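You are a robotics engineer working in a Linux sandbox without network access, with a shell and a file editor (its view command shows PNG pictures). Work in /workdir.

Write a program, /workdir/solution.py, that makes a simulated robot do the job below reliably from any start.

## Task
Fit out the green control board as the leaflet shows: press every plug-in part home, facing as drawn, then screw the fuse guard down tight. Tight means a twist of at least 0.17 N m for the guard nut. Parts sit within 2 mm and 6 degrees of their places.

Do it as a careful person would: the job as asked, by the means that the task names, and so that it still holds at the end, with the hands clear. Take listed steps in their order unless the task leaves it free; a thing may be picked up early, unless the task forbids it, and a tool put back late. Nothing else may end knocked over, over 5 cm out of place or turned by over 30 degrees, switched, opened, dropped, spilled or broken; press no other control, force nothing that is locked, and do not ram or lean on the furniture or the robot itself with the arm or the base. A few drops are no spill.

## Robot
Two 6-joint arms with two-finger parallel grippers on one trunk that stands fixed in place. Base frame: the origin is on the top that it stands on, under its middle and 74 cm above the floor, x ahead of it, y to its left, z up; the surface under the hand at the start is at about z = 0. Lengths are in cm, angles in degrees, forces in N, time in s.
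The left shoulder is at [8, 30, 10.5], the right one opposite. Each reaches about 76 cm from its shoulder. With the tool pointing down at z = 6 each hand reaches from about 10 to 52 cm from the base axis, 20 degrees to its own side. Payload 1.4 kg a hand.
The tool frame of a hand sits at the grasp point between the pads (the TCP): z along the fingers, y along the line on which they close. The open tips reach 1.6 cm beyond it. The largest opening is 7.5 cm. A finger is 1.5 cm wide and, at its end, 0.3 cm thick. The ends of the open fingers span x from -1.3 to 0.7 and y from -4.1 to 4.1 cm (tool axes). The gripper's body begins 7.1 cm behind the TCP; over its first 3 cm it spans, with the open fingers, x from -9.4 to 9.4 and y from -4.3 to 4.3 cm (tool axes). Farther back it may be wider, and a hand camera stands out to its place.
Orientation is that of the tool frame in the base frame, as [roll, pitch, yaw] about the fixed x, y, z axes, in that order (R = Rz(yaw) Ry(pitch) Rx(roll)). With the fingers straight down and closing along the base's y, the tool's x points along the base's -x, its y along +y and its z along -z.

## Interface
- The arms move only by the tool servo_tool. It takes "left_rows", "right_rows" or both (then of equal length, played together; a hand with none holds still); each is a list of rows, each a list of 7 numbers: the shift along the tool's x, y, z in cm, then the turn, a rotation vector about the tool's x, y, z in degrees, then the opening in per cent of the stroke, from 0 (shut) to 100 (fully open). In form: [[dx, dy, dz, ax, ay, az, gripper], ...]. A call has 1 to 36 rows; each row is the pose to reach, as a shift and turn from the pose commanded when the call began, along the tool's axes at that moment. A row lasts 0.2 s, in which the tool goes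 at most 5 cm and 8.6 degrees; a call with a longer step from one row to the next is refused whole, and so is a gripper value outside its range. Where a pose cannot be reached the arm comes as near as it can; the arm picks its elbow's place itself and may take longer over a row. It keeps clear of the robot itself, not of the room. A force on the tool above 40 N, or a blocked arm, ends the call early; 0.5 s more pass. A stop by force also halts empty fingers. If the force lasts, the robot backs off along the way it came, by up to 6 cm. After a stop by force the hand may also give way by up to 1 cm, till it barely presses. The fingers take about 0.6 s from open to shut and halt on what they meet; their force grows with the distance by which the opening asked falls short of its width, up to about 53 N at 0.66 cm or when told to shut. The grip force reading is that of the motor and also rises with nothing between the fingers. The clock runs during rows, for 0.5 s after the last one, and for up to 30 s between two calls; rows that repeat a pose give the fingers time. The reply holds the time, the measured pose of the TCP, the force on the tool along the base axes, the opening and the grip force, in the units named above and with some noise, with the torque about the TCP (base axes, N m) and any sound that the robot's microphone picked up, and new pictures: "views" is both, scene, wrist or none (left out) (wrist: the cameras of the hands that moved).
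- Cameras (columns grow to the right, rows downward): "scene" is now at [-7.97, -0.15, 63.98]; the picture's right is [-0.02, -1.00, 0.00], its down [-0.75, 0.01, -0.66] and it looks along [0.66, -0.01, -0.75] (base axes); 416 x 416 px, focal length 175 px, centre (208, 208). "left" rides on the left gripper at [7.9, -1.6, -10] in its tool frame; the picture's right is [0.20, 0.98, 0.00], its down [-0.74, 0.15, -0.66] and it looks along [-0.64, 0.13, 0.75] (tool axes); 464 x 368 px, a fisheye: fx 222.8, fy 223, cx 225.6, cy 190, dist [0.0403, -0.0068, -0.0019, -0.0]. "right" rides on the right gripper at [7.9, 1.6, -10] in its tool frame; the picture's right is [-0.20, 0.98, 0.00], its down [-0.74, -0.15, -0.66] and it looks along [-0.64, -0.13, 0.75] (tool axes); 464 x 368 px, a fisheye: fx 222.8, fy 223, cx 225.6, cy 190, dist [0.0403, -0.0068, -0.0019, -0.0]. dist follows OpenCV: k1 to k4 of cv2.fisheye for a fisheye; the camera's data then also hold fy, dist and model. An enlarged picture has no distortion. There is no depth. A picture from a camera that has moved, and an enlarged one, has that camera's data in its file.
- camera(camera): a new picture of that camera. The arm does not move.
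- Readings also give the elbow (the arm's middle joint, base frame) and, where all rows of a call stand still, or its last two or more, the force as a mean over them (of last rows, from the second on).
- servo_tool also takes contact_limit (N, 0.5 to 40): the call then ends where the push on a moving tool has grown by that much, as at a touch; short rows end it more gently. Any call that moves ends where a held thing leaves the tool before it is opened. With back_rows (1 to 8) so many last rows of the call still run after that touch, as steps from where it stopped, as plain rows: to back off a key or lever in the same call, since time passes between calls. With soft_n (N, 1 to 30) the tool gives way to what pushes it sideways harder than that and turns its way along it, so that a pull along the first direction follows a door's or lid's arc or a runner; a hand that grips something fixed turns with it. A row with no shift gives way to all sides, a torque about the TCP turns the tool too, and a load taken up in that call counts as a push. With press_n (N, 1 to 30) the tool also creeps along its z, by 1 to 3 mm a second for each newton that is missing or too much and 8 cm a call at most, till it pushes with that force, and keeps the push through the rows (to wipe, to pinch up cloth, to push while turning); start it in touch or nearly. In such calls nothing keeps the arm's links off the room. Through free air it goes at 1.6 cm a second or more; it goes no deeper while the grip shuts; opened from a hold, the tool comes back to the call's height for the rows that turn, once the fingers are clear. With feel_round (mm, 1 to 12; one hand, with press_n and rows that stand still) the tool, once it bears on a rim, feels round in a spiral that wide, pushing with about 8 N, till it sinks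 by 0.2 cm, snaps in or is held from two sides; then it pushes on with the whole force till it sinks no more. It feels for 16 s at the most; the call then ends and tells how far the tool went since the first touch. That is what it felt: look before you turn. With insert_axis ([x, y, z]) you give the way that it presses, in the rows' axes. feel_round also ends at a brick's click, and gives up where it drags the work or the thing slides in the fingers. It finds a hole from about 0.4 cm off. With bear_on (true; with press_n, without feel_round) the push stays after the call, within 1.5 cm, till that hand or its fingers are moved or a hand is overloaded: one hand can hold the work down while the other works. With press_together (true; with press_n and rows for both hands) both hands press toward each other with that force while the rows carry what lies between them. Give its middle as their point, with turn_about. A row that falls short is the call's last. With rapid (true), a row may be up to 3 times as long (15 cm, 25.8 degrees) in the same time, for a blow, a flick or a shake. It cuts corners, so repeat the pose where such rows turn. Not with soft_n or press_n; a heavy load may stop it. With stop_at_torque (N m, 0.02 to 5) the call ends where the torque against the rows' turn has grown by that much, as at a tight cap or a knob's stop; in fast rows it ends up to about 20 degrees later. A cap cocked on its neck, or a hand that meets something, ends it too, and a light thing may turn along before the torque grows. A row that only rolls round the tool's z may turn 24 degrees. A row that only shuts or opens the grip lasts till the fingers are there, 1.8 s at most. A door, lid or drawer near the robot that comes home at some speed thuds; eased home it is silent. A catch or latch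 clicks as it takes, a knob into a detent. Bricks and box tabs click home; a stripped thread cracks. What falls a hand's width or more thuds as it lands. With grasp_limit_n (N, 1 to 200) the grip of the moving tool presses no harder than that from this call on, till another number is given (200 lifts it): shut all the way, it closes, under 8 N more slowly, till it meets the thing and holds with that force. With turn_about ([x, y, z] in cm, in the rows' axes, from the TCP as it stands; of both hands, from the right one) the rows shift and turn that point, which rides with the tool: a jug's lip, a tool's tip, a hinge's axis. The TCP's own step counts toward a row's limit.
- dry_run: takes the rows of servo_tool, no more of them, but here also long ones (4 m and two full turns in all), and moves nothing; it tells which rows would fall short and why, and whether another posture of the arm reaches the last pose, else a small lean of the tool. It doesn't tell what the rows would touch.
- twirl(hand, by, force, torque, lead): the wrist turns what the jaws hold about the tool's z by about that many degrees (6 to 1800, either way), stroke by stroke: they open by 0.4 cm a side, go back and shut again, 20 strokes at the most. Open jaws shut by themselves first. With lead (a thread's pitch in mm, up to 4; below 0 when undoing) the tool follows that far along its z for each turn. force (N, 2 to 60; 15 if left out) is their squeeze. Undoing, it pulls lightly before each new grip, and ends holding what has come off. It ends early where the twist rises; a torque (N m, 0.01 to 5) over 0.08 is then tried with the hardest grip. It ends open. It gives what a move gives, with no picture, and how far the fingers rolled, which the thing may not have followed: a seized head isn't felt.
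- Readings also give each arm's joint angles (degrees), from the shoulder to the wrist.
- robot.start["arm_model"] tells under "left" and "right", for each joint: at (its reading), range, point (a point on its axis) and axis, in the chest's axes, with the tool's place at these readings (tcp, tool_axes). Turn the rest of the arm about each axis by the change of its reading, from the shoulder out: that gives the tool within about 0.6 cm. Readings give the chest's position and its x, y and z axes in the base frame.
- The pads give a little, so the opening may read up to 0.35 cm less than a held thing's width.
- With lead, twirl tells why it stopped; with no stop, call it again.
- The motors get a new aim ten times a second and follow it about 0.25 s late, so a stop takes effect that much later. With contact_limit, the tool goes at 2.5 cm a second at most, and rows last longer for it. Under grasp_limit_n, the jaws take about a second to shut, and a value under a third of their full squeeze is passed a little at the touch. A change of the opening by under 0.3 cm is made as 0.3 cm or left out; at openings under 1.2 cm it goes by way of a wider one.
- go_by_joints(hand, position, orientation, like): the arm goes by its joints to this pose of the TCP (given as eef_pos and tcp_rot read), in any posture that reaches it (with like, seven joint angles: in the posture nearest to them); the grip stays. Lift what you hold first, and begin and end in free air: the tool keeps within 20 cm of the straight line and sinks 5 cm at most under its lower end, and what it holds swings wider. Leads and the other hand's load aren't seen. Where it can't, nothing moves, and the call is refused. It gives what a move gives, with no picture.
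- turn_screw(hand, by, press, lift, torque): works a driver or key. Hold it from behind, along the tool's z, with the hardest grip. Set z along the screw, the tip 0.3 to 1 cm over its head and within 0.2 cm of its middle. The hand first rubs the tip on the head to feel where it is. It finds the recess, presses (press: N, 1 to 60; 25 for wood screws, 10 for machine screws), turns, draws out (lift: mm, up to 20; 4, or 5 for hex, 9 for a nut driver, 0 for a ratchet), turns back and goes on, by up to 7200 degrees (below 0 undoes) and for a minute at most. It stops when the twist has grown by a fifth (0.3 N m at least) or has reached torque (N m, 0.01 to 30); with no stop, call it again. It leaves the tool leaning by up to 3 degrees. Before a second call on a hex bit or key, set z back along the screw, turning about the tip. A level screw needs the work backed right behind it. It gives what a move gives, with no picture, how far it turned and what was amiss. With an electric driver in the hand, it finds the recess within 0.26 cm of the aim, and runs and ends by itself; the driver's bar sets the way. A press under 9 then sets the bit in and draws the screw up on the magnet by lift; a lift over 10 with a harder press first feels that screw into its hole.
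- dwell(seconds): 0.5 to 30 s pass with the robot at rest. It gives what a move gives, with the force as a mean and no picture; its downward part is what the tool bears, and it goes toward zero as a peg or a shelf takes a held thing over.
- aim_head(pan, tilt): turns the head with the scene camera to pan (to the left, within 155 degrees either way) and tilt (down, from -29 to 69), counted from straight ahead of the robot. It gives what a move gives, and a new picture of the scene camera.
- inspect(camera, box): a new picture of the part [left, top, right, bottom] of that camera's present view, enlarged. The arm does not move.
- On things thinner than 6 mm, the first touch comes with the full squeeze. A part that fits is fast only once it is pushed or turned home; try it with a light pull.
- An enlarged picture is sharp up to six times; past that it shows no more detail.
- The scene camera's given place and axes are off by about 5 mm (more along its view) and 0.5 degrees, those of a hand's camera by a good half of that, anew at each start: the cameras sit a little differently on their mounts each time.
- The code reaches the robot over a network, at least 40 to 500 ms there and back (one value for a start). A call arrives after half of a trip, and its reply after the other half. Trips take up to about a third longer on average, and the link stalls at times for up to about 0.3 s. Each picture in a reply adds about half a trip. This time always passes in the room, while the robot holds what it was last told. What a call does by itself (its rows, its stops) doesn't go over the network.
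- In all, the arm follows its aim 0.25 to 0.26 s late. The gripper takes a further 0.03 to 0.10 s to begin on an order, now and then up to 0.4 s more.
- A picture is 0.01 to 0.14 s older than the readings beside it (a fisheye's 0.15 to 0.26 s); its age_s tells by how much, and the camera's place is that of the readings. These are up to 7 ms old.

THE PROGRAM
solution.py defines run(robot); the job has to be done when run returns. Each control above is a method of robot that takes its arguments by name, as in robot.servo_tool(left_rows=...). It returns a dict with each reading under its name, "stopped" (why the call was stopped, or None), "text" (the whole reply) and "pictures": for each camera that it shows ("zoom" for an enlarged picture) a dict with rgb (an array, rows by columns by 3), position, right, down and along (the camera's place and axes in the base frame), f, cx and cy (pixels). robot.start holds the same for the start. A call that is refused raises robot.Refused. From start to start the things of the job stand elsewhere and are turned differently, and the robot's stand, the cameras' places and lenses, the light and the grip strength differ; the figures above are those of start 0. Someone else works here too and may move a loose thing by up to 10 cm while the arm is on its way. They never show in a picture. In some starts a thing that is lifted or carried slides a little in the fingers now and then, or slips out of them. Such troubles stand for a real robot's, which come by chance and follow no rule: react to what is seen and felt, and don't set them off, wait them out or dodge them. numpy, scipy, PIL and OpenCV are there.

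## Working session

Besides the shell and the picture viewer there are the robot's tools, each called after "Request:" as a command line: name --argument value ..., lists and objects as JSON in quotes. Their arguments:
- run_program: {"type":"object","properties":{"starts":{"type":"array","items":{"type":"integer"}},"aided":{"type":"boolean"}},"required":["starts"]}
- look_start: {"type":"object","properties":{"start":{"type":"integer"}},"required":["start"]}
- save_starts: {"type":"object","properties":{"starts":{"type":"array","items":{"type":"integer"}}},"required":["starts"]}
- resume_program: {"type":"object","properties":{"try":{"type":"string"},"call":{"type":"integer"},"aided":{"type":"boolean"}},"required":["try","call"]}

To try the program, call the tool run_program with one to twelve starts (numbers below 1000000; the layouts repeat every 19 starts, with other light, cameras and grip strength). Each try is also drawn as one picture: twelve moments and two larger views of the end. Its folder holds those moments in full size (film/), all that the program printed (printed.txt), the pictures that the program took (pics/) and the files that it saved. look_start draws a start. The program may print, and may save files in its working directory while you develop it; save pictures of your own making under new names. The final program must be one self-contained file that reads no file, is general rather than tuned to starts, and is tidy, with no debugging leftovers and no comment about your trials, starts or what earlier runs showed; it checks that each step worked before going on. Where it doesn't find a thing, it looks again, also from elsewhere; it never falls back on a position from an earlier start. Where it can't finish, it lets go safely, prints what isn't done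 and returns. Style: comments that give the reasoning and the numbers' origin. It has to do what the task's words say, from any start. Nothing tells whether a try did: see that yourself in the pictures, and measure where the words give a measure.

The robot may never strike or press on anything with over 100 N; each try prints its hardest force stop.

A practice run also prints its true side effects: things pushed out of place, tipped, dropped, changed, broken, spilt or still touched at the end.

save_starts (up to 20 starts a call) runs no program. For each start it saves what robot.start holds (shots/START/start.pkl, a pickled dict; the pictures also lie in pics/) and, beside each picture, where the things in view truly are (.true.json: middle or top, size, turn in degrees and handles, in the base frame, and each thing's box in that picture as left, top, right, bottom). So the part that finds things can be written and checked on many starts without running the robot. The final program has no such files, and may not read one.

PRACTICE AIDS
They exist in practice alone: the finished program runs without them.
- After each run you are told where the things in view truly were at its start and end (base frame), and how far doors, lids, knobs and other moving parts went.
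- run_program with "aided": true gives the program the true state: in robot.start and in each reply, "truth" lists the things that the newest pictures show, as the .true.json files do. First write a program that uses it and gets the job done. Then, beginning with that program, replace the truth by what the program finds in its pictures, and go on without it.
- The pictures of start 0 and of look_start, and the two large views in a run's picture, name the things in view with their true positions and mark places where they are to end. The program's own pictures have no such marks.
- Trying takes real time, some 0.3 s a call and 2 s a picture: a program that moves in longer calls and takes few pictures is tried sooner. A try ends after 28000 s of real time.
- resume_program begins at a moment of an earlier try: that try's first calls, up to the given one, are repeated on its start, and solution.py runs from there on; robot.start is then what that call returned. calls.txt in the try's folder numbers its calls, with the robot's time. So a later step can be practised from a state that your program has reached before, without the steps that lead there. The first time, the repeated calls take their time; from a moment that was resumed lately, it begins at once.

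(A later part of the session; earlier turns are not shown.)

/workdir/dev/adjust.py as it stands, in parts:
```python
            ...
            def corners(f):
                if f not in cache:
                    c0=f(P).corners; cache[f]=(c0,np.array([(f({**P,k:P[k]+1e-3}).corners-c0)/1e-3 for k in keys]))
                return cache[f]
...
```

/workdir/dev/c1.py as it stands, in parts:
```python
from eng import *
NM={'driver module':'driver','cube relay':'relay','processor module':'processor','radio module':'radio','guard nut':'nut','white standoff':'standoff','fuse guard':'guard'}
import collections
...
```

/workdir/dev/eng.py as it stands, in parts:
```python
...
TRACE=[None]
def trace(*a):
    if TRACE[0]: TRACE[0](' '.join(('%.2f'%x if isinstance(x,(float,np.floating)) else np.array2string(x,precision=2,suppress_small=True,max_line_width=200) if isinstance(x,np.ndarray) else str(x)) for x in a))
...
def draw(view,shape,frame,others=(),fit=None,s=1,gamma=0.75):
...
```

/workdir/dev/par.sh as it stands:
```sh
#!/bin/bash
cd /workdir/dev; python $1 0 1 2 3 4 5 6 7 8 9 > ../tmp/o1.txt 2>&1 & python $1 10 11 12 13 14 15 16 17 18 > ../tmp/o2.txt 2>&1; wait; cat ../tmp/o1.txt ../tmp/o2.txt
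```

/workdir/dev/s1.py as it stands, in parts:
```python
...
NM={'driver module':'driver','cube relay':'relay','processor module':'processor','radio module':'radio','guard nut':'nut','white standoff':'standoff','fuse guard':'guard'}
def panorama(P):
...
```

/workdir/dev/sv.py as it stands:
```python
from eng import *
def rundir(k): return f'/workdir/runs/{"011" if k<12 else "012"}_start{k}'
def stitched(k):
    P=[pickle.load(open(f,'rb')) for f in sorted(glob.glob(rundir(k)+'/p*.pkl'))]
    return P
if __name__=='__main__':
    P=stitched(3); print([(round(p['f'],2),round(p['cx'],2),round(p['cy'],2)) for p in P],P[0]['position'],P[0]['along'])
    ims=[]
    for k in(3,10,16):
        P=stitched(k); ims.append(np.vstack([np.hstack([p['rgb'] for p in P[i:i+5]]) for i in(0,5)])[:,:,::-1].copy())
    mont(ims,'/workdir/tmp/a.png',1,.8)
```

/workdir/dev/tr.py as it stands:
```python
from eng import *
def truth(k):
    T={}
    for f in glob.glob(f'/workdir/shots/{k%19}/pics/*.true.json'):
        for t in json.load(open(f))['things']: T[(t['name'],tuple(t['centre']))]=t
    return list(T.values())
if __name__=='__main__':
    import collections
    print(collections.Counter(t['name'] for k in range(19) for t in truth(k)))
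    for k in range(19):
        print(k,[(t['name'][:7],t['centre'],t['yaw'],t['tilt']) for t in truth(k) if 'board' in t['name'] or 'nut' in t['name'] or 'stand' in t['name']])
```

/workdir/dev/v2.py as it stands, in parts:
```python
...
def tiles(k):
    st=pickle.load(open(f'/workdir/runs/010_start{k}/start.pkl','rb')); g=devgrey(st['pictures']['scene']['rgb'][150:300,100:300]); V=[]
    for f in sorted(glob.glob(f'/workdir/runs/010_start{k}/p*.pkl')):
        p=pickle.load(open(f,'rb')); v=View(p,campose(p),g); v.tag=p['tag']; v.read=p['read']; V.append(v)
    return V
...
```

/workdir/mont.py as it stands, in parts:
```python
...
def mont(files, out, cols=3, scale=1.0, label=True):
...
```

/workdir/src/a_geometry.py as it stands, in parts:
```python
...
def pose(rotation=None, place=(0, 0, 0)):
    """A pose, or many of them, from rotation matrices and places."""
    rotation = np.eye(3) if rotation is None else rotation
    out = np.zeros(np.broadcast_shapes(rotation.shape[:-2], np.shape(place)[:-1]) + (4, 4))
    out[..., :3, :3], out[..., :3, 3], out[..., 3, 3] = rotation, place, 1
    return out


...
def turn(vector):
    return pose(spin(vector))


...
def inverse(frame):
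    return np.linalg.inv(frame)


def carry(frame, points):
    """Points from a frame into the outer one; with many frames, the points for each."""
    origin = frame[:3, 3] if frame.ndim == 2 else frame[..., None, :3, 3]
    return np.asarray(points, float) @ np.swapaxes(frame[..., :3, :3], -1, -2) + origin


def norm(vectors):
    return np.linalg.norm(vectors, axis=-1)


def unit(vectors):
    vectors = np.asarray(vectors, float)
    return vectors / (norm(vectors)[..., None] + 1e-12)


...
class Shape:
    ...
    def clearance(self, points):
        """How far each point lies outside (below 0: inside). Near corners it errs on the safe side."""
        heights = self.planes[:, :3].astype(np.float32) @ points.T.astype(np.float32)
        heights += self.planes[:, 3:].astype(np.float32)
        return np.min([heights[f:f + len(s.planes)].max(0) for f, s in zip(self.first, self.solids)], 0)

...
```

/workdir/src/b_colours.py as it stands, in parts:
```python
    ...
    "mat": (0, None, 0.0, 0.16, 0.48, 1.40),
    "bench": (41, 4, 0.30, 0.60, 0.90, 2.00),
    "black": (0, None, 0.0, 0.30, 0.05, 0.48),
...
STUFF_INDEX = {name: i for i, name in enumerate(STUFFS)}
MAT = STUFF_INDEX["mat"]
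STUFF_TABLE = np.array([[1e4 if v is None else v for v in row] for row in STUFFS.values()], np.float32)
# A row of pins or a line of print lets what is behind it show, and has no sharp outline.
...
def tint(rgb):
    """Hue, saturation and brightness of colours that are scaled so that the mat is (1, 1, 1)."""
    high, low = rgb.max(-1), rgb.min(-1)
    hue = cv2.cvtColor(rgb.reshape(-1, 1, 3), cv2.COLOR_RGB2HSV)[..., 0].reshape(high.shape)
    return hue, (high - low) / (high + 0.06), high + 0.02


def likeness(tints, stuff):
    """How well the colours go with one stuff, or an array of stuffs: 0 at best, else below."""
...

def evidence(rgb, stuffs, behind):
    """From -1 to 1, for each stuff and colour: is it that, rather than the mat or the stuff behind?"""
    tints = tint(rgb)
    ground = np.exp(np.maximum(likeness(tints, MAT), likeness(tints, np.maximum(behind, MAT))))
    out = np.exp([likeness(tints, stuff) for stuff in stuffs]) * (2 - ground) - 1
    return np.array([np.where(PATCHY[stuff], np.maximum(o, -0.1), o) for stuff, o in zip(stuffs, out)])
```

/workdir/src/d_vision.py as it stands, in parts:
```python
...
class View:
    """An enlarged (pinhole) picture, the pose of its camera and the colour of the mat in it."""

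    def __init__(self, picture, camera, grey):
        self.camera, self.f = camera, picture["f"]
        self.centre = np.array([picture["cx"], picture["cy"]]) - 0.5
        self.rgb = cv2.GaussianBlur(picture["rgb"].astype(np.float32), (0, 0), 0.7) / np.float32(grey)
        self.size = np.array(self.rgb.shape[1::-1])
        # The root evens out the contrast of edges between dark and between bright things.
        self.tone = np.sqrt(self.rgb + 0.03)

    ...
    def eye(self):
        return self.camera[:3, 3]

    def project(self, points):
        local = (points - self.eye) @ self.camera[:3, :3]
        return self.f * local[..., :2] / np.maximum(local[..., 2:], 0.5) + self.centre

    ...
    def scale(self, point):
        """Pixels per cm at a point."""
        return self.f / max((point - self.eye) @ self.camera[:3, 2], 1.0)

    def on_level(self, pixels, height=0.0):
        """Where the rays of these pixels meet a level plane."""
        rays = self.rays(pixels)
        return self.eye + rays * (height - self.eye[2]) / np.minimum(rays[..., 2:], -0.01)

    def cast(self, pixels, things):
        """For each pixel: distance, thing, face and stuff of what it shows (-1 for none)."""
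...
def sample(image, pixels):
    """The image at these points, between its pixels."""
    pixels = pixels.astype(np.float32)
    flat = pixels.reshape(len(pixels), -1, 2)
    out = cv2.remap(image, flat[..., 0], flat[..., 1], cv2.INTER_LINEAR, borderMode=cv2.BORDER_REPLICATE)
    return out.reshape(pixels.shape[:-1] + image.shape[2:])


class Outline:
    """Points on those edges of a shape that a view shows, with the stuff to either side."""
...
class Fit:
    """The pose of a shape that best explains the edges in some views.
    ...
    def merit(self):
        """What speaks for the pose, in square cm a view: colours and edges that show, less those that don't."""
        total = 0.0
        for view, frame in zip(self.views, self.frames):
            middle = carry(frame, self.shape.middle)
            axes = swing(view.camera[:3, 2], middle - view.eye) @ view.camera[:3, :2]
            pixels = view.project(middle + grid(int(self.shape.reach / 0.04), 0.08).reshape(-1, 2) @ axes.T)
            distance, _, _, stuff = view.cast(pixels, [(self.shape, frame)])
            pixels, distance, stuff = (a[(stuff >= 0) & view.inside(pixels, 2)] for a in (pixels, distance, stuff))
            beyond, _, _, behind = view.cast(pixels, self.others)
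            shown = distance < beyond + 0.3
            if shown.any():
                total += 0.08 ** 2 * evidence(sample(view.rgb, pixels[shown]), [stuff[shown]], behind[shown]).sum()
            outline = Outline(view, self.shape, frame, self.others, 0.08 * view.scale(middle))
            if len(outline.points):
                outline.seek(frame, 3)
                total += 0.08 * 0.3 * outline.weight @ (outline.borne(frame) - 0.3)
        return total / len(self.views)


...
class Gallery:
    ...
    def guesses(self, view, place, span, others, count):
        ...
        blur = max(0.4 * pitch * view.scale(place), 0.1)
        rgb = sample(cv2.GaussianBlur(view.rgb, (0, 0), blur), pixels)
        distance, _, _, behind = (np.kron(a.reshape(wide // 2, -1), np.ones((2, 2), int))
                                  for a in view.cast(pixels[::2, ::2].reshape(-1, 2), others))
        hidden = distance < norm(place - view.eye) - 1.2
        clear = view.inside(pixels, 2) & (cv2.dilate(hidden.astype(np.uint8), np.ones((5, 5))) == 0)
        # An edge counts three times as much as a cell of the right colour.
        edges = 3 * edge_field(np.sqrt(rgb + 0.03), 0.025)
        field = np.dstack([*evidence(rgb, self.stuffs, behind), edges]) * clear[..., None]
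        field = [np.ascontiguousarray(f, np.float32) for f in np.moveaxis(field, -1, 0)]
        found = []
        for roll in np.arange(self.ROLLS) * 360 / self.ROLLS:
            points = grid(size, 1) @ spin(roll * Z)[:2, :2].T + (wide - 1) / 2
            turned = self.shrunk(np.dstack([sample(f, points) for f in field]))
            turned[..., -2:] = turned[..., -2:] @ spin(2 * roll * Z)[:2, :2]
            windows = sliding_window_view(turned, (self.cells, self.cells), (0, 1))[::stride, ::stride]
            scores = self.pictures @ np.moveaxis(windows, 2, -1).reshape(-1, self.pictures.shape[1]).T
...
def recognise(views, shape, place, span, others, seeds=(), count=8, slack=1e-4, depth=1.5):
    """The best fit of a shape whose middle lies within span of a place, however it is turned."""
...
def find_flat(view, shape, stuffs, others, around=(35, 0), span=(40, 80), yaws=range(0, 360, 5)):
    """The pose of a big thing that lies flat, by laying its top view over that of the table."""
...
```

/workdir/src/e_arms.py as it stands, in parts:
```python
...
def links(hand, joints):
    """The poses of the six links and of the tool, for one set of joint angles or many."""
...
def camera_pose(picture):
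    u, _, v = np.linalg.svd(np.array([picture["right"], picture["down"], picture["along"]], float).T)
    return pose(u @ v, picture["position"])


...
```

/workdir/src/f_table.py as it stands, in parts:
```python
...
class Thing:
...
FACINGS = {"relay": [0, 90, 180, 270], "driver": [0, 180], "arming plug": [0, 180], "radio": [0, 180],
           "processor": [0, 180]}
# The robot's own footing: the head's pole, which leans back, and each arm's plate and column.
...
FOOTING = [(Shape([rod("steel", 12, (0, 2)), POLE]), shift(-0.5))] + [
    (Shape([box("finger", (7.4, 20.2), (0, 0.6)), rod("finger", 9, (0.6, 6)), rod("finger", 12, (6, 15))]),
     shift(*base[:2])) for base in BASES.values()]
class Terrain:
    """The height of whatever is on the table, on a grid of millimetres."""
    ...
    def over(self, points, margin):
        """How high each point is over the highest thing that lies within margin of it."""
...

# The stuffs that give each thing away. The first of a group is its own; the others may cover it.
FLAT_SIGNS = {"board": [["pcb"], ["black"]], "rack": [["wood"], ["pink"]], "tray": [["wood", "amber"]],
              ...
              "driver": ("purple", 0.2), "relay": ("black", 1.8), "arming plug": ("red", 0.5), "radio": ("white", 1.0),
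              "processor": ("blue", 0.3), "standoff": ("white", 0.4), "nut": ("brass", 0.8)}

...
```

View /workdir/tmp/sv10.png

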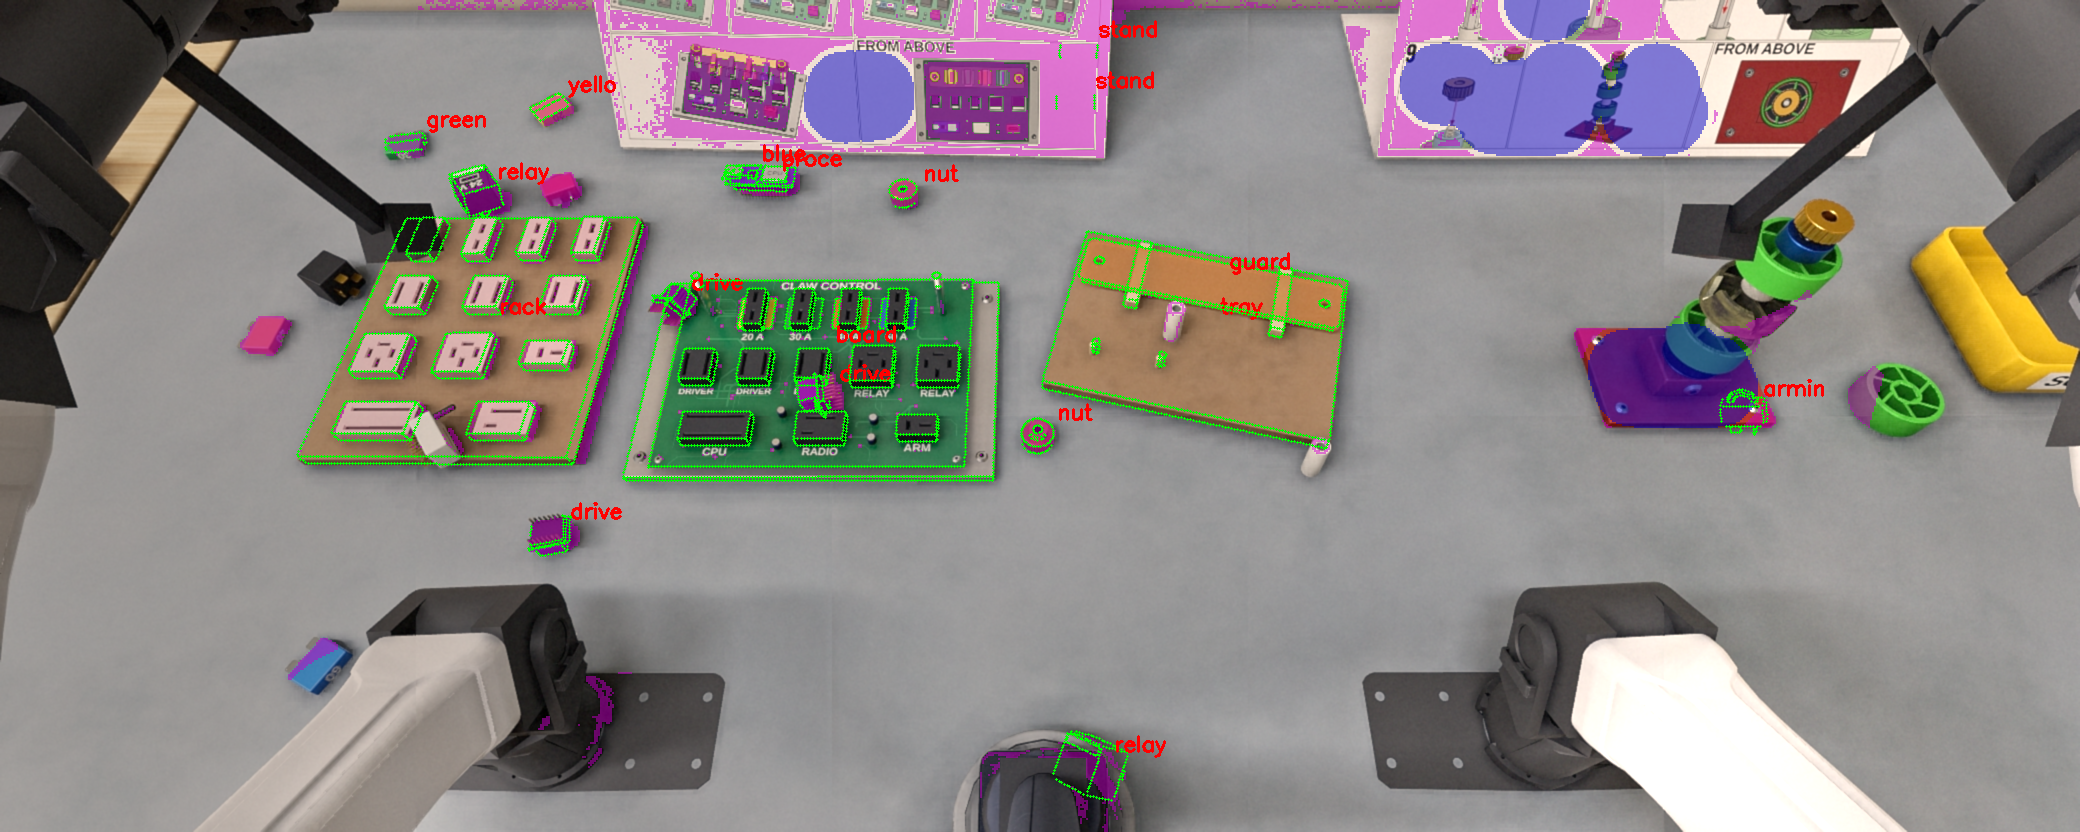

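```bash
cd /workdir/dev; cat > s2.py <<'E'
from s1 import *
ims=[]
for k in range(19):
    v=panorama(stitched(k)); b=tint(v.rgb)[2]
    im=np.clip((b-.7)/(1.6-.7),0,1); im=cv2.applyColorMap(np.uint8(im*255),cv2.COLORMAP_TURBO)
    ims.append(cv2.resize(im[:640,200:1900],None,fx=.38,fy=.38,interpolation=cv2.INTER_AREA))
mont(ims[:18],'/workdir/tmp/a.png',3,1)
for k in (0,10): print([(t['name'],t['centre'],t.get('size'),t['yaw'],t['tilt']) for t in truth(k) if NM.get(t['name'],t['name']) not in PARTS])
E
python s2.py
```

```text
[]
[]
```

View /workdir/tmp/a.png

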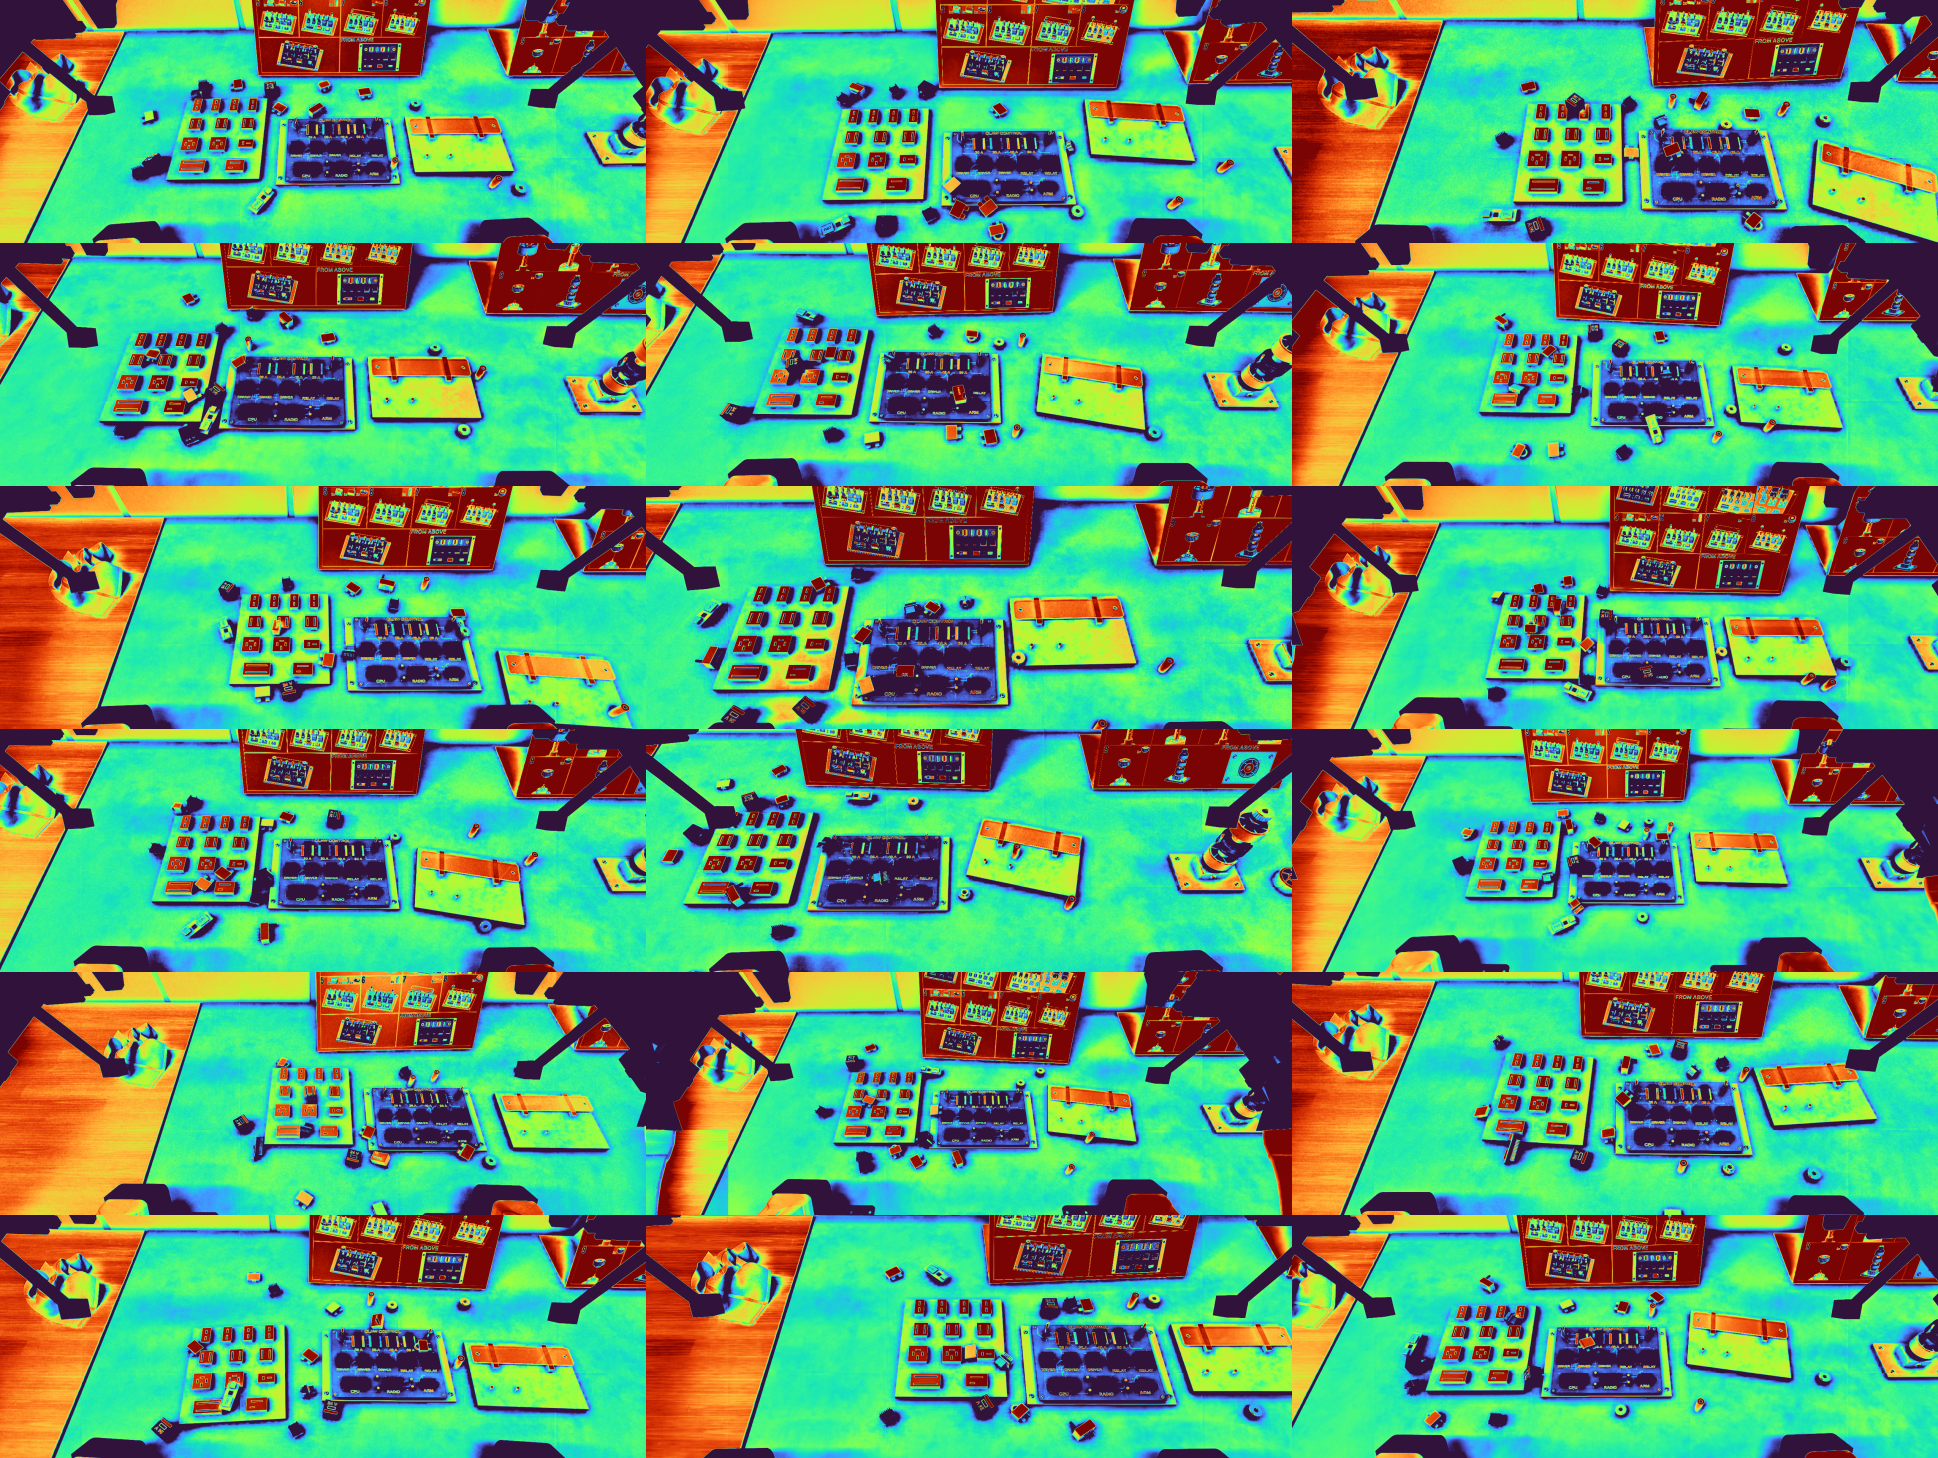

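```bash
cd /workdir; python - <<'E'
p='src/b_colours.py'; s=open(p).read()
s=s.replace('''    "bench":''','''    "even mat": (0, None, 0.0, 0.16, 0.48, 1.00),  # where the fall of the light has been taken out
    "bench":''')
s=s.replace('''MAT = STUFF_INDEX["mat"]
''','')
s=s.replace('''def evidence(rgb, stuffs, behind):''','''def evidence(rgb, stuffs, mat, behind):''')
s=s.replace('''likeness(tints, MAT), likeness(tints, np.maximum(behind, MAT))''','''likeness(tints, mat), likeness(tints, np.where(behind < 0, mat, behind))''')
open(p,'w').write(s)
p='src/d_vision.py'; s=open(p).read()
s=s.replace('''    def __init__(self, picture, camera, grey):
        self.camera, self.f = camera, picture["f"]''','''    def __init__(self, picture, camera, grey, mat="mat"):
        self.camera, self.f, self.mat = camera, picture["f"], STUFF_INDEX[mat]''')
s=s.replace('''                total += 0.08 ** 2 * evidence(sample(view.rgb, pixels[shown]), [stuff[shown]], behind[shown]).sum()''','''                colours = sample(view.rgb, pixels[shown])
                total += 0.08 ** 2 * evidence(colours, [stuff[shown]], view.mat, behind[shown]).sum()''')
s=s.replace("evidence(rgb, self.stuffs, behind)","evidence(rgb, self.stuffs, view.mat, behind)")
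open(p,'w').write(s)
p='src/f_table.py'; s=open(p).read()
s=s[:s.index("# The stuffs that give each thing away.")]+'''# The stuffs that give each flat thing away. The first of a group is its own; the others may cover it.
FLAT_SIGNS = {"board": [["pcb"], ["black"]], "rack": [["wood"], ["pink"]], "tray": [["wood", "amber"]],
              "guard": [["amber"]]}
# For a part: its telling stuff, and the least and most of it that may show in one patch, in square cm.
PART_SIGNS = {**{f"{colour} fuse": (colour, 0.4, 12) for colour in ("yellow", "green", "orange", "blue")},
              "driver": ("purple", 0.15, 20), "relay": ("black", 1.5, 45), "arming plug": ("red", 0.4, 14),
              "radio": ("white", 0.8, 30), "processor": ("blue", 0.2, 25), "standoff": ("white", 0.3, 30),
              "nut": ("brass", 0.5, 16)}
SPHERE = unit(np.random.default_rng(0).normal(size=(200, 3)))


def disc(radius):
    size = 2 * int(radius) + 1
    return cv2.getStructuringElement(cv2.MORPH_ELLIPSE, (size, size))


def mat_colour(rgb):
    """The colour of the mat, in a picture where it is the commonest grey."""
    colours = rgb.reshape(-1, 3).astype(np.float32)
    greys = colours[np.ptp(colours, axis=1) < 0.3 * colours.max(1)]
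    return np.median(greys if len(greys) else colours, 0) + 0.1


def panorama(tiles, columns, correction):
    """One view from enlarged pictures of equal size that adjoin, with the fall of the light taken out."""
    rgb = np.vstack([np.hstack([tile["rgb"] for tile in tiles[i:i + columns]]) for i in range(0, len(tiles), columns)])
    small = cv2.resize(rgb, None, fx=1 / 8, fy=1 / 8, interpolation=cv2.INTER_AREA).astype(np.float32)
    grey = mat_colour(small[len(small) // 3:, small.shape[1] // 4:-small.shape[1] // 4])
    level = np.ones(small.shape[:2], np.float32)
    for band in (0.3, 0.2, 0.15):
        _, saturation, brightness = tint(small / grey / level[..., None])
        bare = np.float32((saturation < 0.13) & (np.abs(np.log(brightness)) < band))
        level = np.divide(*[cv2.GaussianBlur(a, (0, 0), 9) + 0.003 for a in (bare * (small / grey).mean(-1), bare)])
    light = grey * cv2.resize(level, rgb.shape[1::-1])[..., None]
    return View({**tiles[0], "rgb": rgb}, correction @ camera_pose(tiles[0]), light, "even mat")


def find_fixture(view, name, others, **where):
    """The fit of the board, the rack or the tray, which lie flat on the table."""
    shape = FIXTURES[name]
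    flat = find_flat(view, shape, FLAT_SIGNS[name], others, **where)
    # The tray is nearly the same from both sides, so its rails have to tell.
    fits = [Fit([view], shape, flat @ turn(a * Z), others, 1.2, (1.5, 1.5, 1, 3, 3, 5))
            for a in ((0, 180) if name == "tray" else (0,))]
    first = max(fits, key=lambda fit: fit.count)
    again = Fit([view], shape, first.frame, others, 1.0, (1.5, 1.5, 1, 3, 3, 5))
    return max(first, again, key=lambda fit: fit.count)


def find_guard(view, known, terrain):
    """The fit of the guard, which lies flat on whatever is under it."""
    guess = find_flat(view, PARTS["guard"], FLAT_SIGNS["guard"], FOOTING)
    pixel, fits = view.project(carry(guess, 0.4 * Z)), []
    for height in np.arange(0, 5.1, 0.3):
        frame = pose(guess[:3, :3], view.on_level(pixel, height + 0.4) - 0.4 * Z)
        if abs(terrain.over(carry(frame, skin(PARTS["guard"])), 0.1).min()) < 0.3:
            fits.append(Fit([view], PARTS["guard"], frame, known, 0.8, (1, 1, 0.2, 1, 1, 4)))
    return max(fits, key=lambda fit: fit.count, default=None)


@lru_cache(None)
def skin(shape, spacing=0.3):
    return shape.skin(spacing)


class Strangeness:
    """What a view shows that is neither table nor robot (balls) nor a known thing, at half its size."""

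    def __init__(self, view, known, balls=()):
        self.view, self.known = view, known
        self.pixels = np.stack(np.meshgrid(*[np.arange(0, n - 1, 2) + 0.5 for n in view.size]), -1)
        self.tints = tint(sample(view.rgb, self.pixels))
        self.ground = view.on_level(self.pixels, 1.0)
        self.scale = view.scale(self.ground[len(self.ground) // 2, self.ground.shape[1] // 2]) / 2
        stuff = view.cast(self.pixels.reshape(-1, 2), known)[3].reshape(self.pixels.shape[:2])
        expected = np.maximum(likeness(self.tints, view.mat), likeness(self.tints, STUFF_INDEX["bench"]))
        for kind in np.unique(stuff[stuff >= 0]):
            near = cv2.dilate(np.uint8(stuff == kind), disc(max(0.25 * self.scale, 1))) > 0
            expected = np.where(near, np.maximum(expected, likeness(self.tints, kind)), expected)
        self.strange = np.uint8(expected < -1.5)
        for middle, radius in balls:
            self.strike(middle + radius * SPHERE)
        for shape, frame in FOOTING:
            for solid in shape.solids:
                self.strike(carry(frame, solid.corners))
        # No part is 6 cm across both ways. What is that big belongs to other work, and may be tall.
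        closed = cv2.morphologyEx(self.strange, cv2.MORPH_CLOSE, disc(0.3 * self.scale))
        self.big = cv2.morphologyEx(closed, cv2.MORPH_OPEN, disc(3.0 * self.scale))

    def strike(self, points):
        """Take what lies within the outline of these points as explained."""
        if ((points - self.view.eye) @ self.view.camera[:3, 2] > 2).all():
            cv2.fillConvexPoly(self.strange, cv2.convexHull(np.int32(self.view.project(points) / 2)), 0)

    def keep_out(self):
        """A terrain that is 28 cm high (a leaflet) from the foot of each big thing on, seen from the eye."""
        terrain, feet = Terrain([]), self.view.on_level(self.pixels[self.big > 0]) - self.view.eye
        nearest = np.full(720, 300.0)
        np.minimum.at(nearest, np.int32(np.degrees(np.arctan2(feet[:, 1], feet[:, 0])) * 2 + 360), norm(feet[:, :2]))
        x, y = (np.arange(Terrain.CELLS[i]) / 10 + Terrain.CORNER[i] - self.view.eye[i] for i in (0, 1))
        bearing = np.int32(np.degrees(np.arctan2(y, x[:, None])) * 2 + 360) % 720
        terrain.heights[np.hypot(y, x[:, None]) > nearest[bearing]] = 2800
        return terrain

    def spots(self, name, terrain, count):
        """The places where most of a part's telling stuff shows."""
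        stuff, least, most = PART_SIGNS[name]
        shown = np.float32(self.strange * np.exp(likeness(self.tints, STUFF_INDEX[stuff])))
        shown = cv2.morphologyEx(shown, cv2.MORPH_OPEN, np.ones((2, 2), np.uint8))
        patches = cv2.connectedComponents(np.uint8(shown > 0.2))[1]
        size, in_big = (np.bincount(patches.ravel(), w.ravel()) / self.scale ** 2 for w in (shown > 0.2, self.big))
        shown *= ((size < most) & (in_big < 0.4 * size))[patches]
        areas = 2 * np.pi * 0.9 ** 2 * cv2.GaussianBlur(shown, (0, 0), 0.9 * self.scale)
        reach = np.min([norm(self.ground - base) for base in BASES.values()], 0)
        areas[(terrain.over(self.ground - 2 * X, 0.1) < -8) | (reach > 68)] = 0
        for _ in range(count):
            row, column = np.unravel_index(areas.argmax(), areas.shape)
            if areas[row, column] < least:
                return
            cv2.circle(areas, (int(column), int(row)), int(1.9 * self.scale), 0, -1)
            # The part rests on whatever its ray comes down on, with its middle about 1 cm higher.
            ray = np.array([self.view.on_level(self.pixels[row, column], z) for z in np.arange(4.5, 0.7, -0.2)])
            yield ray[np.argmax(np.r_[terrain.over(ray[:-1], 0.1) < 1.0, True])]

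    def parts(self, wanted, terrain, barred=()):
        """Those of the wanted parts (a list of names) that show. Barred: names and places that proved false."""
        fits = []
        for name in dict.fromkeys(wanted):
            for place in self.spots(name, terrain, wanted.count(name) + 4):
                fit = recognise([self.view], PARTS[name], place, 1.2, self.known, count=6, depth=0.3)
                thing = Thing(name, fit.frame)
                trace("candidate", name, place, fit.support, fit.merit)
                if all(other != name or norm(thing.middle - at) > 2.5 for other, at in barred):
                    fits.append((fit.merit * (0.3 + fit.support), thing))
        found = []
        for worth, thing in sorted(fits, key=lambda pair: -pair[0]):
            # Two parts can't lie on one ray, or one inside the other.
            apart = all(norm(np.cross(thing.middle - other.middle, unit(other.middle - self.view.eye))) > 1.2 and
                        other.shape.clearance(carry(inverse(other.frame), [thing.middle]))[0] > 0.3 for other in found)
            if apart and worth > 0.7 and sum(other.name == thing.name for other in found) < wanted.count(thing.name):
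                found.append(thing)
        return found

    def clutter(self, things):
        """Where something lies that is none of these things."""
        for thing in things:
            self.strike(carry(thing.frame, thing.shape.corners[:, None] + 0.8 * SPHERE[:30]).reshape(-1, 3))
        left = cv2.morphologyEx(self.strange * (1 - self.big), cv2.MORPH_OPEN, disc(0.5 * self.scale))
        step = max(int(0.7 * self.scale), 1)
        return self.ground[::step, ::step][left[::step, ::step] > 0]
'''
open(p,'w').write(s)
E
cat > dev/s1.py <<'E'
from sv import *
import eng
from tr import truth
NM={'driver module':'driver','cube relay':'relay','processor module':'processor','radio module':'radio','guard nut':'nut','white standoff':'standoff','fuse guard':'guard'}
def survey(k):
    v=panorama(stitched(k),5,np.eye(4)); known=list(FOOTING); things=[]; t0=time.time(); out=[]
    for n in('board','rack','tray'):
        f=find_fixture(v,n,known); things.append(Thing(n,f.frame)); known.append(things[-1].model); out.append('%s %.2f'%(n,f.support))
    f=find_guard(v,known,Terrain(known)); things.append(Thing('guard',f.frame)); known.append(things[-1].model); out.append('guard %.2f'%f.support)
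    balls=[]
    for h in BASES:
        L=links(h,np.array([0,-50,100,40,0,0.])); balls+=[(carry(L[1],[0,0,z]),4.2) for z in range(0,27,2)]+[(carry(L[2],[-3,0,z]),6) for z in range(0,27,4)]+[(carry(L[6],[-4,0,z]),6.5) for z in range(-24,0,4)]+[(carry(L[6],[x,0,-12]),1.5) for x in range(0,9,1)]+[(carry(L[6],[8.6,-1.7 if h=='left' else 1.7,-10.4]),2.8)]
    t1=time.time(); S=Strangeness(v,known,balls); ko=S.keep_out(); T=Terrain(known,ko); t2=time.time()
    parts=S.parts([n for n,_ in STEPS if n!='guard'],T); t3=time.time()
    tr=[(NM.get(t['name'],t['name']),np.array(t['centre'])) for t in truth(k)]
    err=[(n,min([norm(p.middle-c) for p in parts+things if p.name==n]+[99])) for n,c in tr if n in PARTS]
    print(k,*out,'n',len(parts),'maxerr %.1f'%max([e for n,e in err if e<3]),'BAD',[n for n,e in err if e>=3],'t %.0f %.0f %.0f'%(t1-t0,t2-t1,t3-t2),flush=True)
    cl=S.clutter(parts)
    im=draw(v,None,None); m=cv2.resize(S.big,None,fx=2,fy=2)>0; im[m]=im[m]//2+np.uint8([100,0,0])
    for u in v.project(cl): cv2.circle(im,tuple(u.astype(int)),3,(255,0,255),-1)
    for p in parts+things:
        o=Outline(v,*p.model,(),3)
        for u in v.project(carry(p.frame,o.points)): cv2.circle(im,tuple(u.astype(int)),1,(0,255,0),-1)
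        cv2.putText(im,p.name[:5],tuple((v.project(p.middle)+[20,-15]).astype(int)),0,.7,(0,0,255),2)
    cv2.imwrite(f'/workdir/tmp/sv{k}.png',im); pickle.dump([(p.name,p.frame) for p in things+parts]+[('keep',ko.heights)],open(f'/workdir/tmp/sv{k}.pkl','wb'))
if __name__=='__main__':
    if len(sys.argv)==2: TRACE[0]=print
    for k in map(int,sys.argv[1:]): survey(k)
E
dev/par.sh s1.py
```

```text
0 board 0.84 rack 0.78 tray 0.67 guard 0.88 n 15 maxerr 2.4 BAD ['standoff', 'standoff', 'driver', 'radio', 'arming plug'] t 1 1 10
1 board 0.80 rack 0.82 tray 0.69 guard 0.89 n 14 maxerr 1.4 BAD ['standoff', 'orange fuse', 'blue fuse', 'radio'] t 1 1 8
2 board 0.81 rack 0.84 tray 0.61 guard 0.89 n 16 maxerr 1.2 BAD ['standoff'] t 1 1 8
3 board 0.84 rack 0.74 tray 0.65 guard 0.87 n 16 maxerr 1.8 BAD ['standoff', 'standoff', 'blue fuse', 'radio'] t 1 1 8
4 board 0.83 rack 0.78 tray 0.68 guard 0.89 n 15 maxerr 2.6 BAD ['orange fuse', 'relay'] t 1 1 8
5 board 0.77 rack 0.81 tray 0.66 guard 0.85 n 14 maxerr 1.5 BAD ['standoff', 'orange fuse', 'blue fuse', 'radio'] t 1 0 7
6 board 0.79 rack 0.84 tray 0.62 guard 0.83 n 14 maxerr 1.8 BAD ['standoff', 'blue fuse', 'radio'] t 1 1 8
7 board 0.83 rack 0.73 tray 0.60 guard 0.91 n 15 maxerr 1.5 BAD ['standoff', 'radio'] t 1 1 9
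8 board 0.83 rack 0.81 tray 0.67 guard 0.83 n 16 maxerr 1.9 BAD ['standoff', 'radio'] t 1 1 7
9 board 0.86 rack 0.78 tray 0.67 guard 0.91 n 15 maxerr 2.1 BAD ['orange fuse'] t 1 1 7
10 board 0.82 rack 0.58 tray 0.69 guard 0.86 n 14 maxerr 2.0 BAD ['orange fuse', 'blue fuse'] t 1 1 11
11 board 0.81 rack 0.82 tray 0.68 guard 0.85 n 14 maxerr 2.9 BAD ['standoff', 'standoff', 'orange fuse', 'driver', 'relay', 'radio'] t 1 1 7
12 board 0.80 rack 0.90 tray 0.69 guard 0.84 n 14 maxerr 1.4 BAD ['standoff', 'standoff', 'orange fuse', 'processor'] t 1 0 6
13 board 0.86 rack 0.82 tray 0.68 guard 0.85 n 15 maxerr 2.2 BAD ['orange fuse'] t 1 1 6
14 board 0.81 rack 0.82 tray 0.66 guard 0.82 n 14 maxerr 0.7 BAD ['standoff', 'orange fuse', 'processor', 'radio'] t 1 1 6
15 board 0.81 rack 0.79 tray 0.66 guard 0.85 n 14 maxerr 1.2 BAD ['standoff', 'standoff', 'orange fuse', 'blue fuse', 'radio'] t 1 1 7
16 board 0.87 rack 0.87 tray 0.65 guard 0.92 n 15 maxerr 1.3 BAD ['orange fuse'] t 1 1 8
17 board 0.81 rack 0.79 tray 0.67 guard 0.86 n 16 maxerr 1.6 BAD ['driver', 'radio'] t 1 1 7
18 board 0.85 rack 0.80 tray 0.67 guard 0.93 n 14 maxerr 1.7 BAD ['standoff', 'standoff', 'orange fuse', 'blue fuse', 'radio'] t 1 1 8
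```

```bash
cd /workdir/dev; cat > s3.py <<'E'
from s1 import *
ims=[]
for k in map(int,sys.argv[1:]):
    v=panorama(stitched(k),5,np.eye(4)); F=pickle.load(open(f'/workdir/tmp/sv{k}.pkl','rb'))[:-1]; im0=cv2.imread(f'/workdir/tmp/sv{k}.png')
    for t in truth(k):
        n=NM.get(t['name'],t['name']); c=np.array(t['centre'])
        if n in PARTS and min([norm(carry(f,PARTS[n].middle)-c) for m,f in F if m==n]+[99])>=3:
            u=v.project(c).astype(int); im=cv2.getRectSubPix(im0,(130,130),(float(u[0]),float(u[1]))); im=cv2.resize(im,None,fx=1.5,fy=1.5,interpolation=cv2.INTER_CUBIC)
            cv2.putText(im,f'{k} {n[:8]}',(2,14),0,.5,(255,255,0),1); cv2.drawMarker(im,(97,97),(255,255,0),0,8); ims.append(im)
mont(ims[:50],'/workdir/tmp/a.png',10,1)
E
python s3.py 0 1 2 3 4 5 6 7 8 9 10 11 12 13 14 15 16 17 18; python s1.py 13 | grep -E "orange|stand|radio"
```

```text
candidate radio [20.35  1.89  0.9 ] 0.87 6.95
candidate radio [ 25.97 -29.94   0.9 ] 0.64 3.03
candidate radio [ 17.73 -23.65   0.9 ] 0.42 2.47
candidate radio [22.3  2.1  0.9] 0.75 6.68
candidate radio [ 72.42 -27.77   0.9 ] 0.38 7.69
candidate standoff [20.35  1.89  0.9 ] 0.67 4.75
candidate standoff [ 25.97 -29.94   0.9 ] 0.87 3.70
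candidate standoff [ 17.73 -23.65   0.9 ] 0.88 3.29
candidate standoff [22.3  2.1  0.9] 0.49 4.53
candidate standoff [ 72.42 -27.77   0.9 ] 0.53 4.67
candidate standoff [18.64  1.    0.9 ] 0.56 3.85
13 board 0.86 rack 0.82 tray 0.68 guard 0.85 n 15 maxerr 2.2 BAD ['orange fuse'] t 1 1 8
```

View /workdir/tmp/a.png

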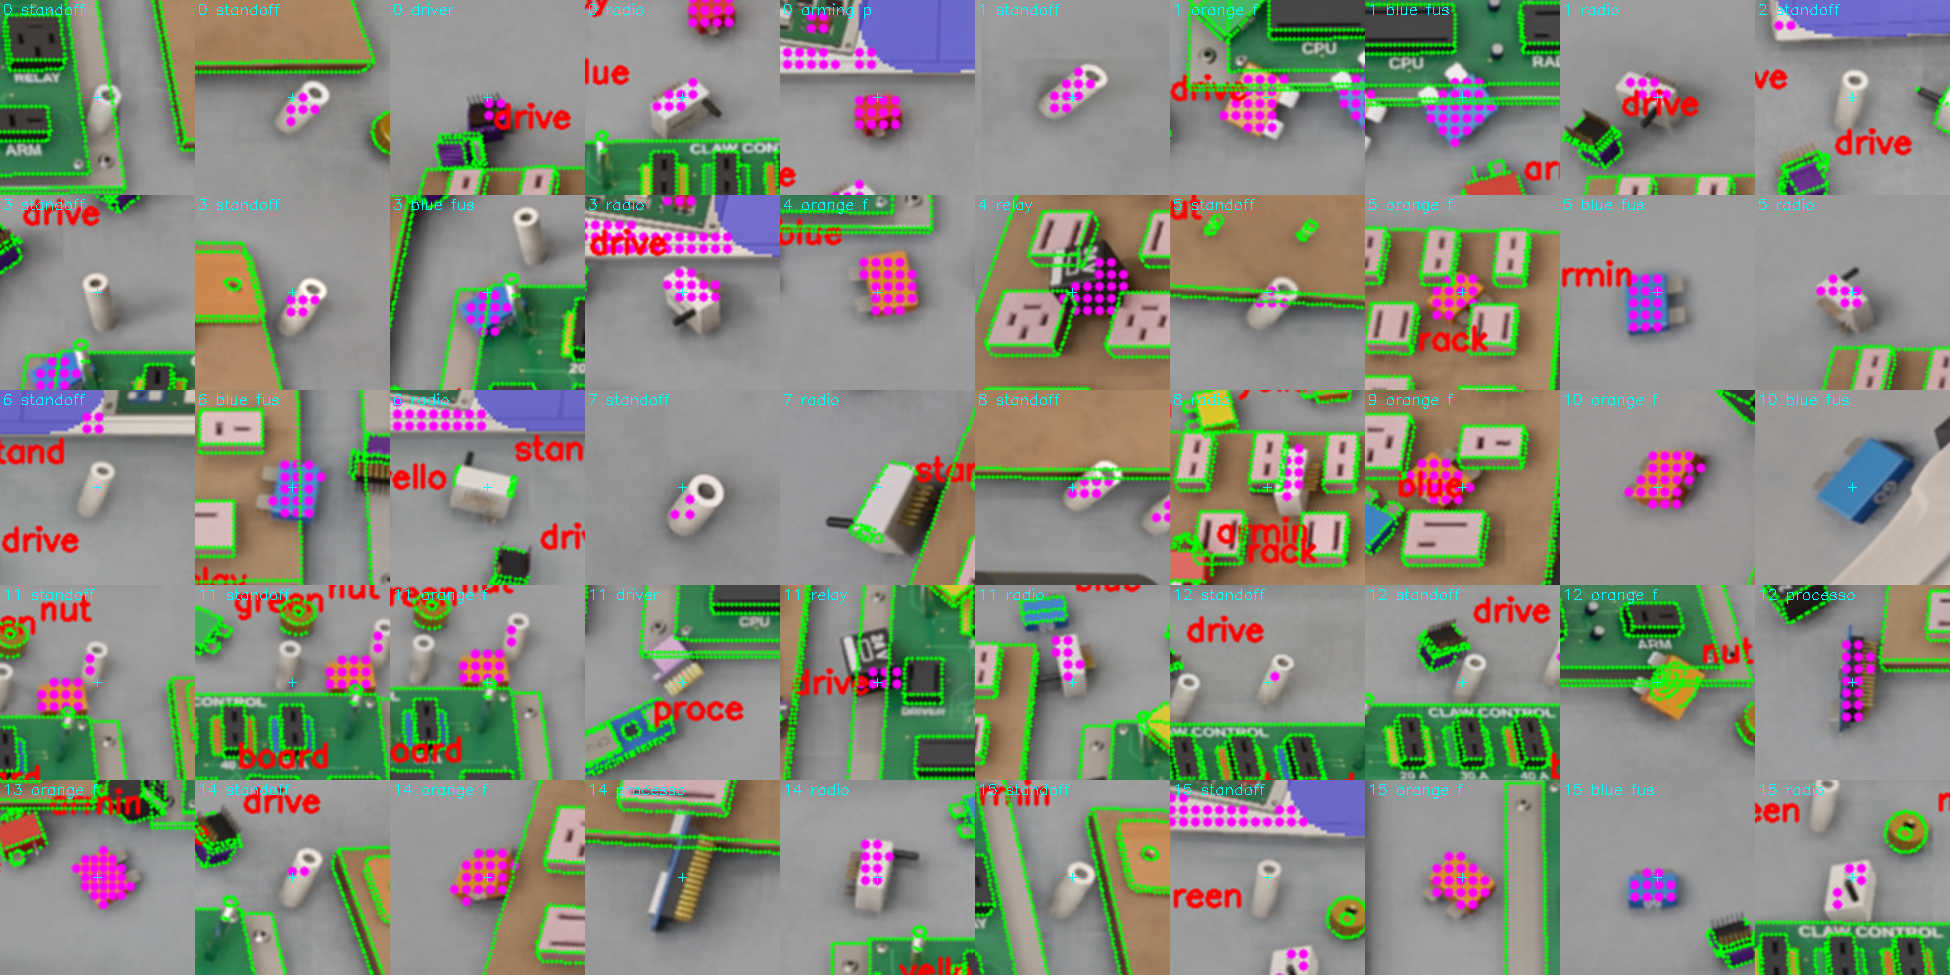

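```bash
cd /workdir/dev; cat > s4.py <<'E'
from s1 import *
import collections
D=collections.defaultdict(list)
for k in range(19):
    v=panorama(stitched(k),5,np.eye(4))
    for t in truth(k):
        n=NM.get(t['name'],t['name']); c=np.array(t['centre'])
        if 'fuse' in n or 'plug' in n:
            u=v.project(c); p=cv2.getRectSubPix(v.rgb,(31,31),(float(u[0]),float(u[1]))).reshape(-1,3); h,s,b=tint(p)
            h0=STUFFS[n.split()[0] if 'fuse' in n else 'red'][0]; d=(h-h0+180)%360-180; m=(np.abs(d)<15)&(s>.45)
            if m.sum()>30: D[n].append((np.median(d[m])+h0,np.median(s[m]),np.median(b[m])))
for n,a in D.items(): print(n); print(np.array(a).T.round(2))
E
python s4.py
```

```text
yellow fuse
[[53.81 52.3  51.62 50.83 51.71 51.18 52.3  49.65 50.62 52.2  52.01 54.83 53.07 51.45 51.61 50.83 53.07 51.44]
 [ 0.85  0.83  0.86  0.85  0.84  0.82  0.81  0.86  0.85  0.82  0.82  0.79  0.81  0.83  0.83  0.86  0.84  0.81]
 [ 1.62  1.63  1.66  1.71  1.63  1.66  1.63  1.7   1.64  1.63  1.58  1.55  1.59  1.67  1.58  1.8   1.66  1.59]]
green fuse
[[129.21 132.79 131.55 131.14 131.57 128.77 132.91 131.39 128.68 131.51 131.5  131.51 131.96 132.22 133.08 132.58 131.65 130.44 132.63]
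 [  0.68   0.68   0.69   0.69   0.68   0.64   0.68   0.7    0.65   0.68   0.68   0.67   0.68   0.67   0.71   0.68   0.7    0.69   0.66]
 [  1.15   1.3    1.33   1.29   1.2    0.99   1.22   1.35   1.19   1.23   1.17   1.21   1.11   1.3    1.13   1.17   1.3    1.19   1.17]]
orange fuse
[[29.87 29.31 27.11 27.17 31.45 30.69 28.91 27.32 29.18 26.54 29.97 30.87 33.19 33.31 30.1  32.18 30.71 29.61 29.01]
 [ 0.87  0.51  0.89  0.88  0.85  0.83  0.87  0.89  0.88  0.79  0.85  0.85  0.86  0.85  0.85  0.84  0.88  0.87  0.79]
 [ 1.63  1.67  1.84  1.78  1.58  1.57  1.69  1.76  1.65  0.89  1.56  1.62  1.57  1.58  1.52  1.57  1.61  1.67  1.25]]
blue fuse
[[215.22 211.54 212.62 214.5  211.52 208.66 209.58 215.57 213.8  212.26 208.31 212.6  210.91 211.5  213.25 210.79 213.32 215.23 208.56]
 [  0.75   0.61   0.76   0.76   0.72   0.72   0.71   0.77   0.76   0.73   0.72   0.73   0.72   0.73   0.73   0.73   0.75   0.76   0.71]
 [  1.55   1.53   1.67   1.56   1.42   1.33   1.49   1.67   1.49   1.4    1.28   1.43   1.3    1.45   1.5    1.37   1.39   1.47   1.37]]
arming plug
[[4.08 3.78 3.24 3.9  2.91 3.68 3.21 3.65 3.59 2.34 2.99 2.24 4.33 3.98 4.03 3.88 3.84 2.83]
 [0.81 0.78 0.81 0.81 0.8  0.76 0.79 0.82 0.63 0.81 0.81 0.79 0.79 0.78 0.78 0.78 0.78 0.74]
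 [1.5  1.52 1.65 1.52 1.43 1.45 1.32 1.66 1.65 0.66 1.32 0.89 1.23 1.51 1.55 1.65 1.58 1.16]]
```

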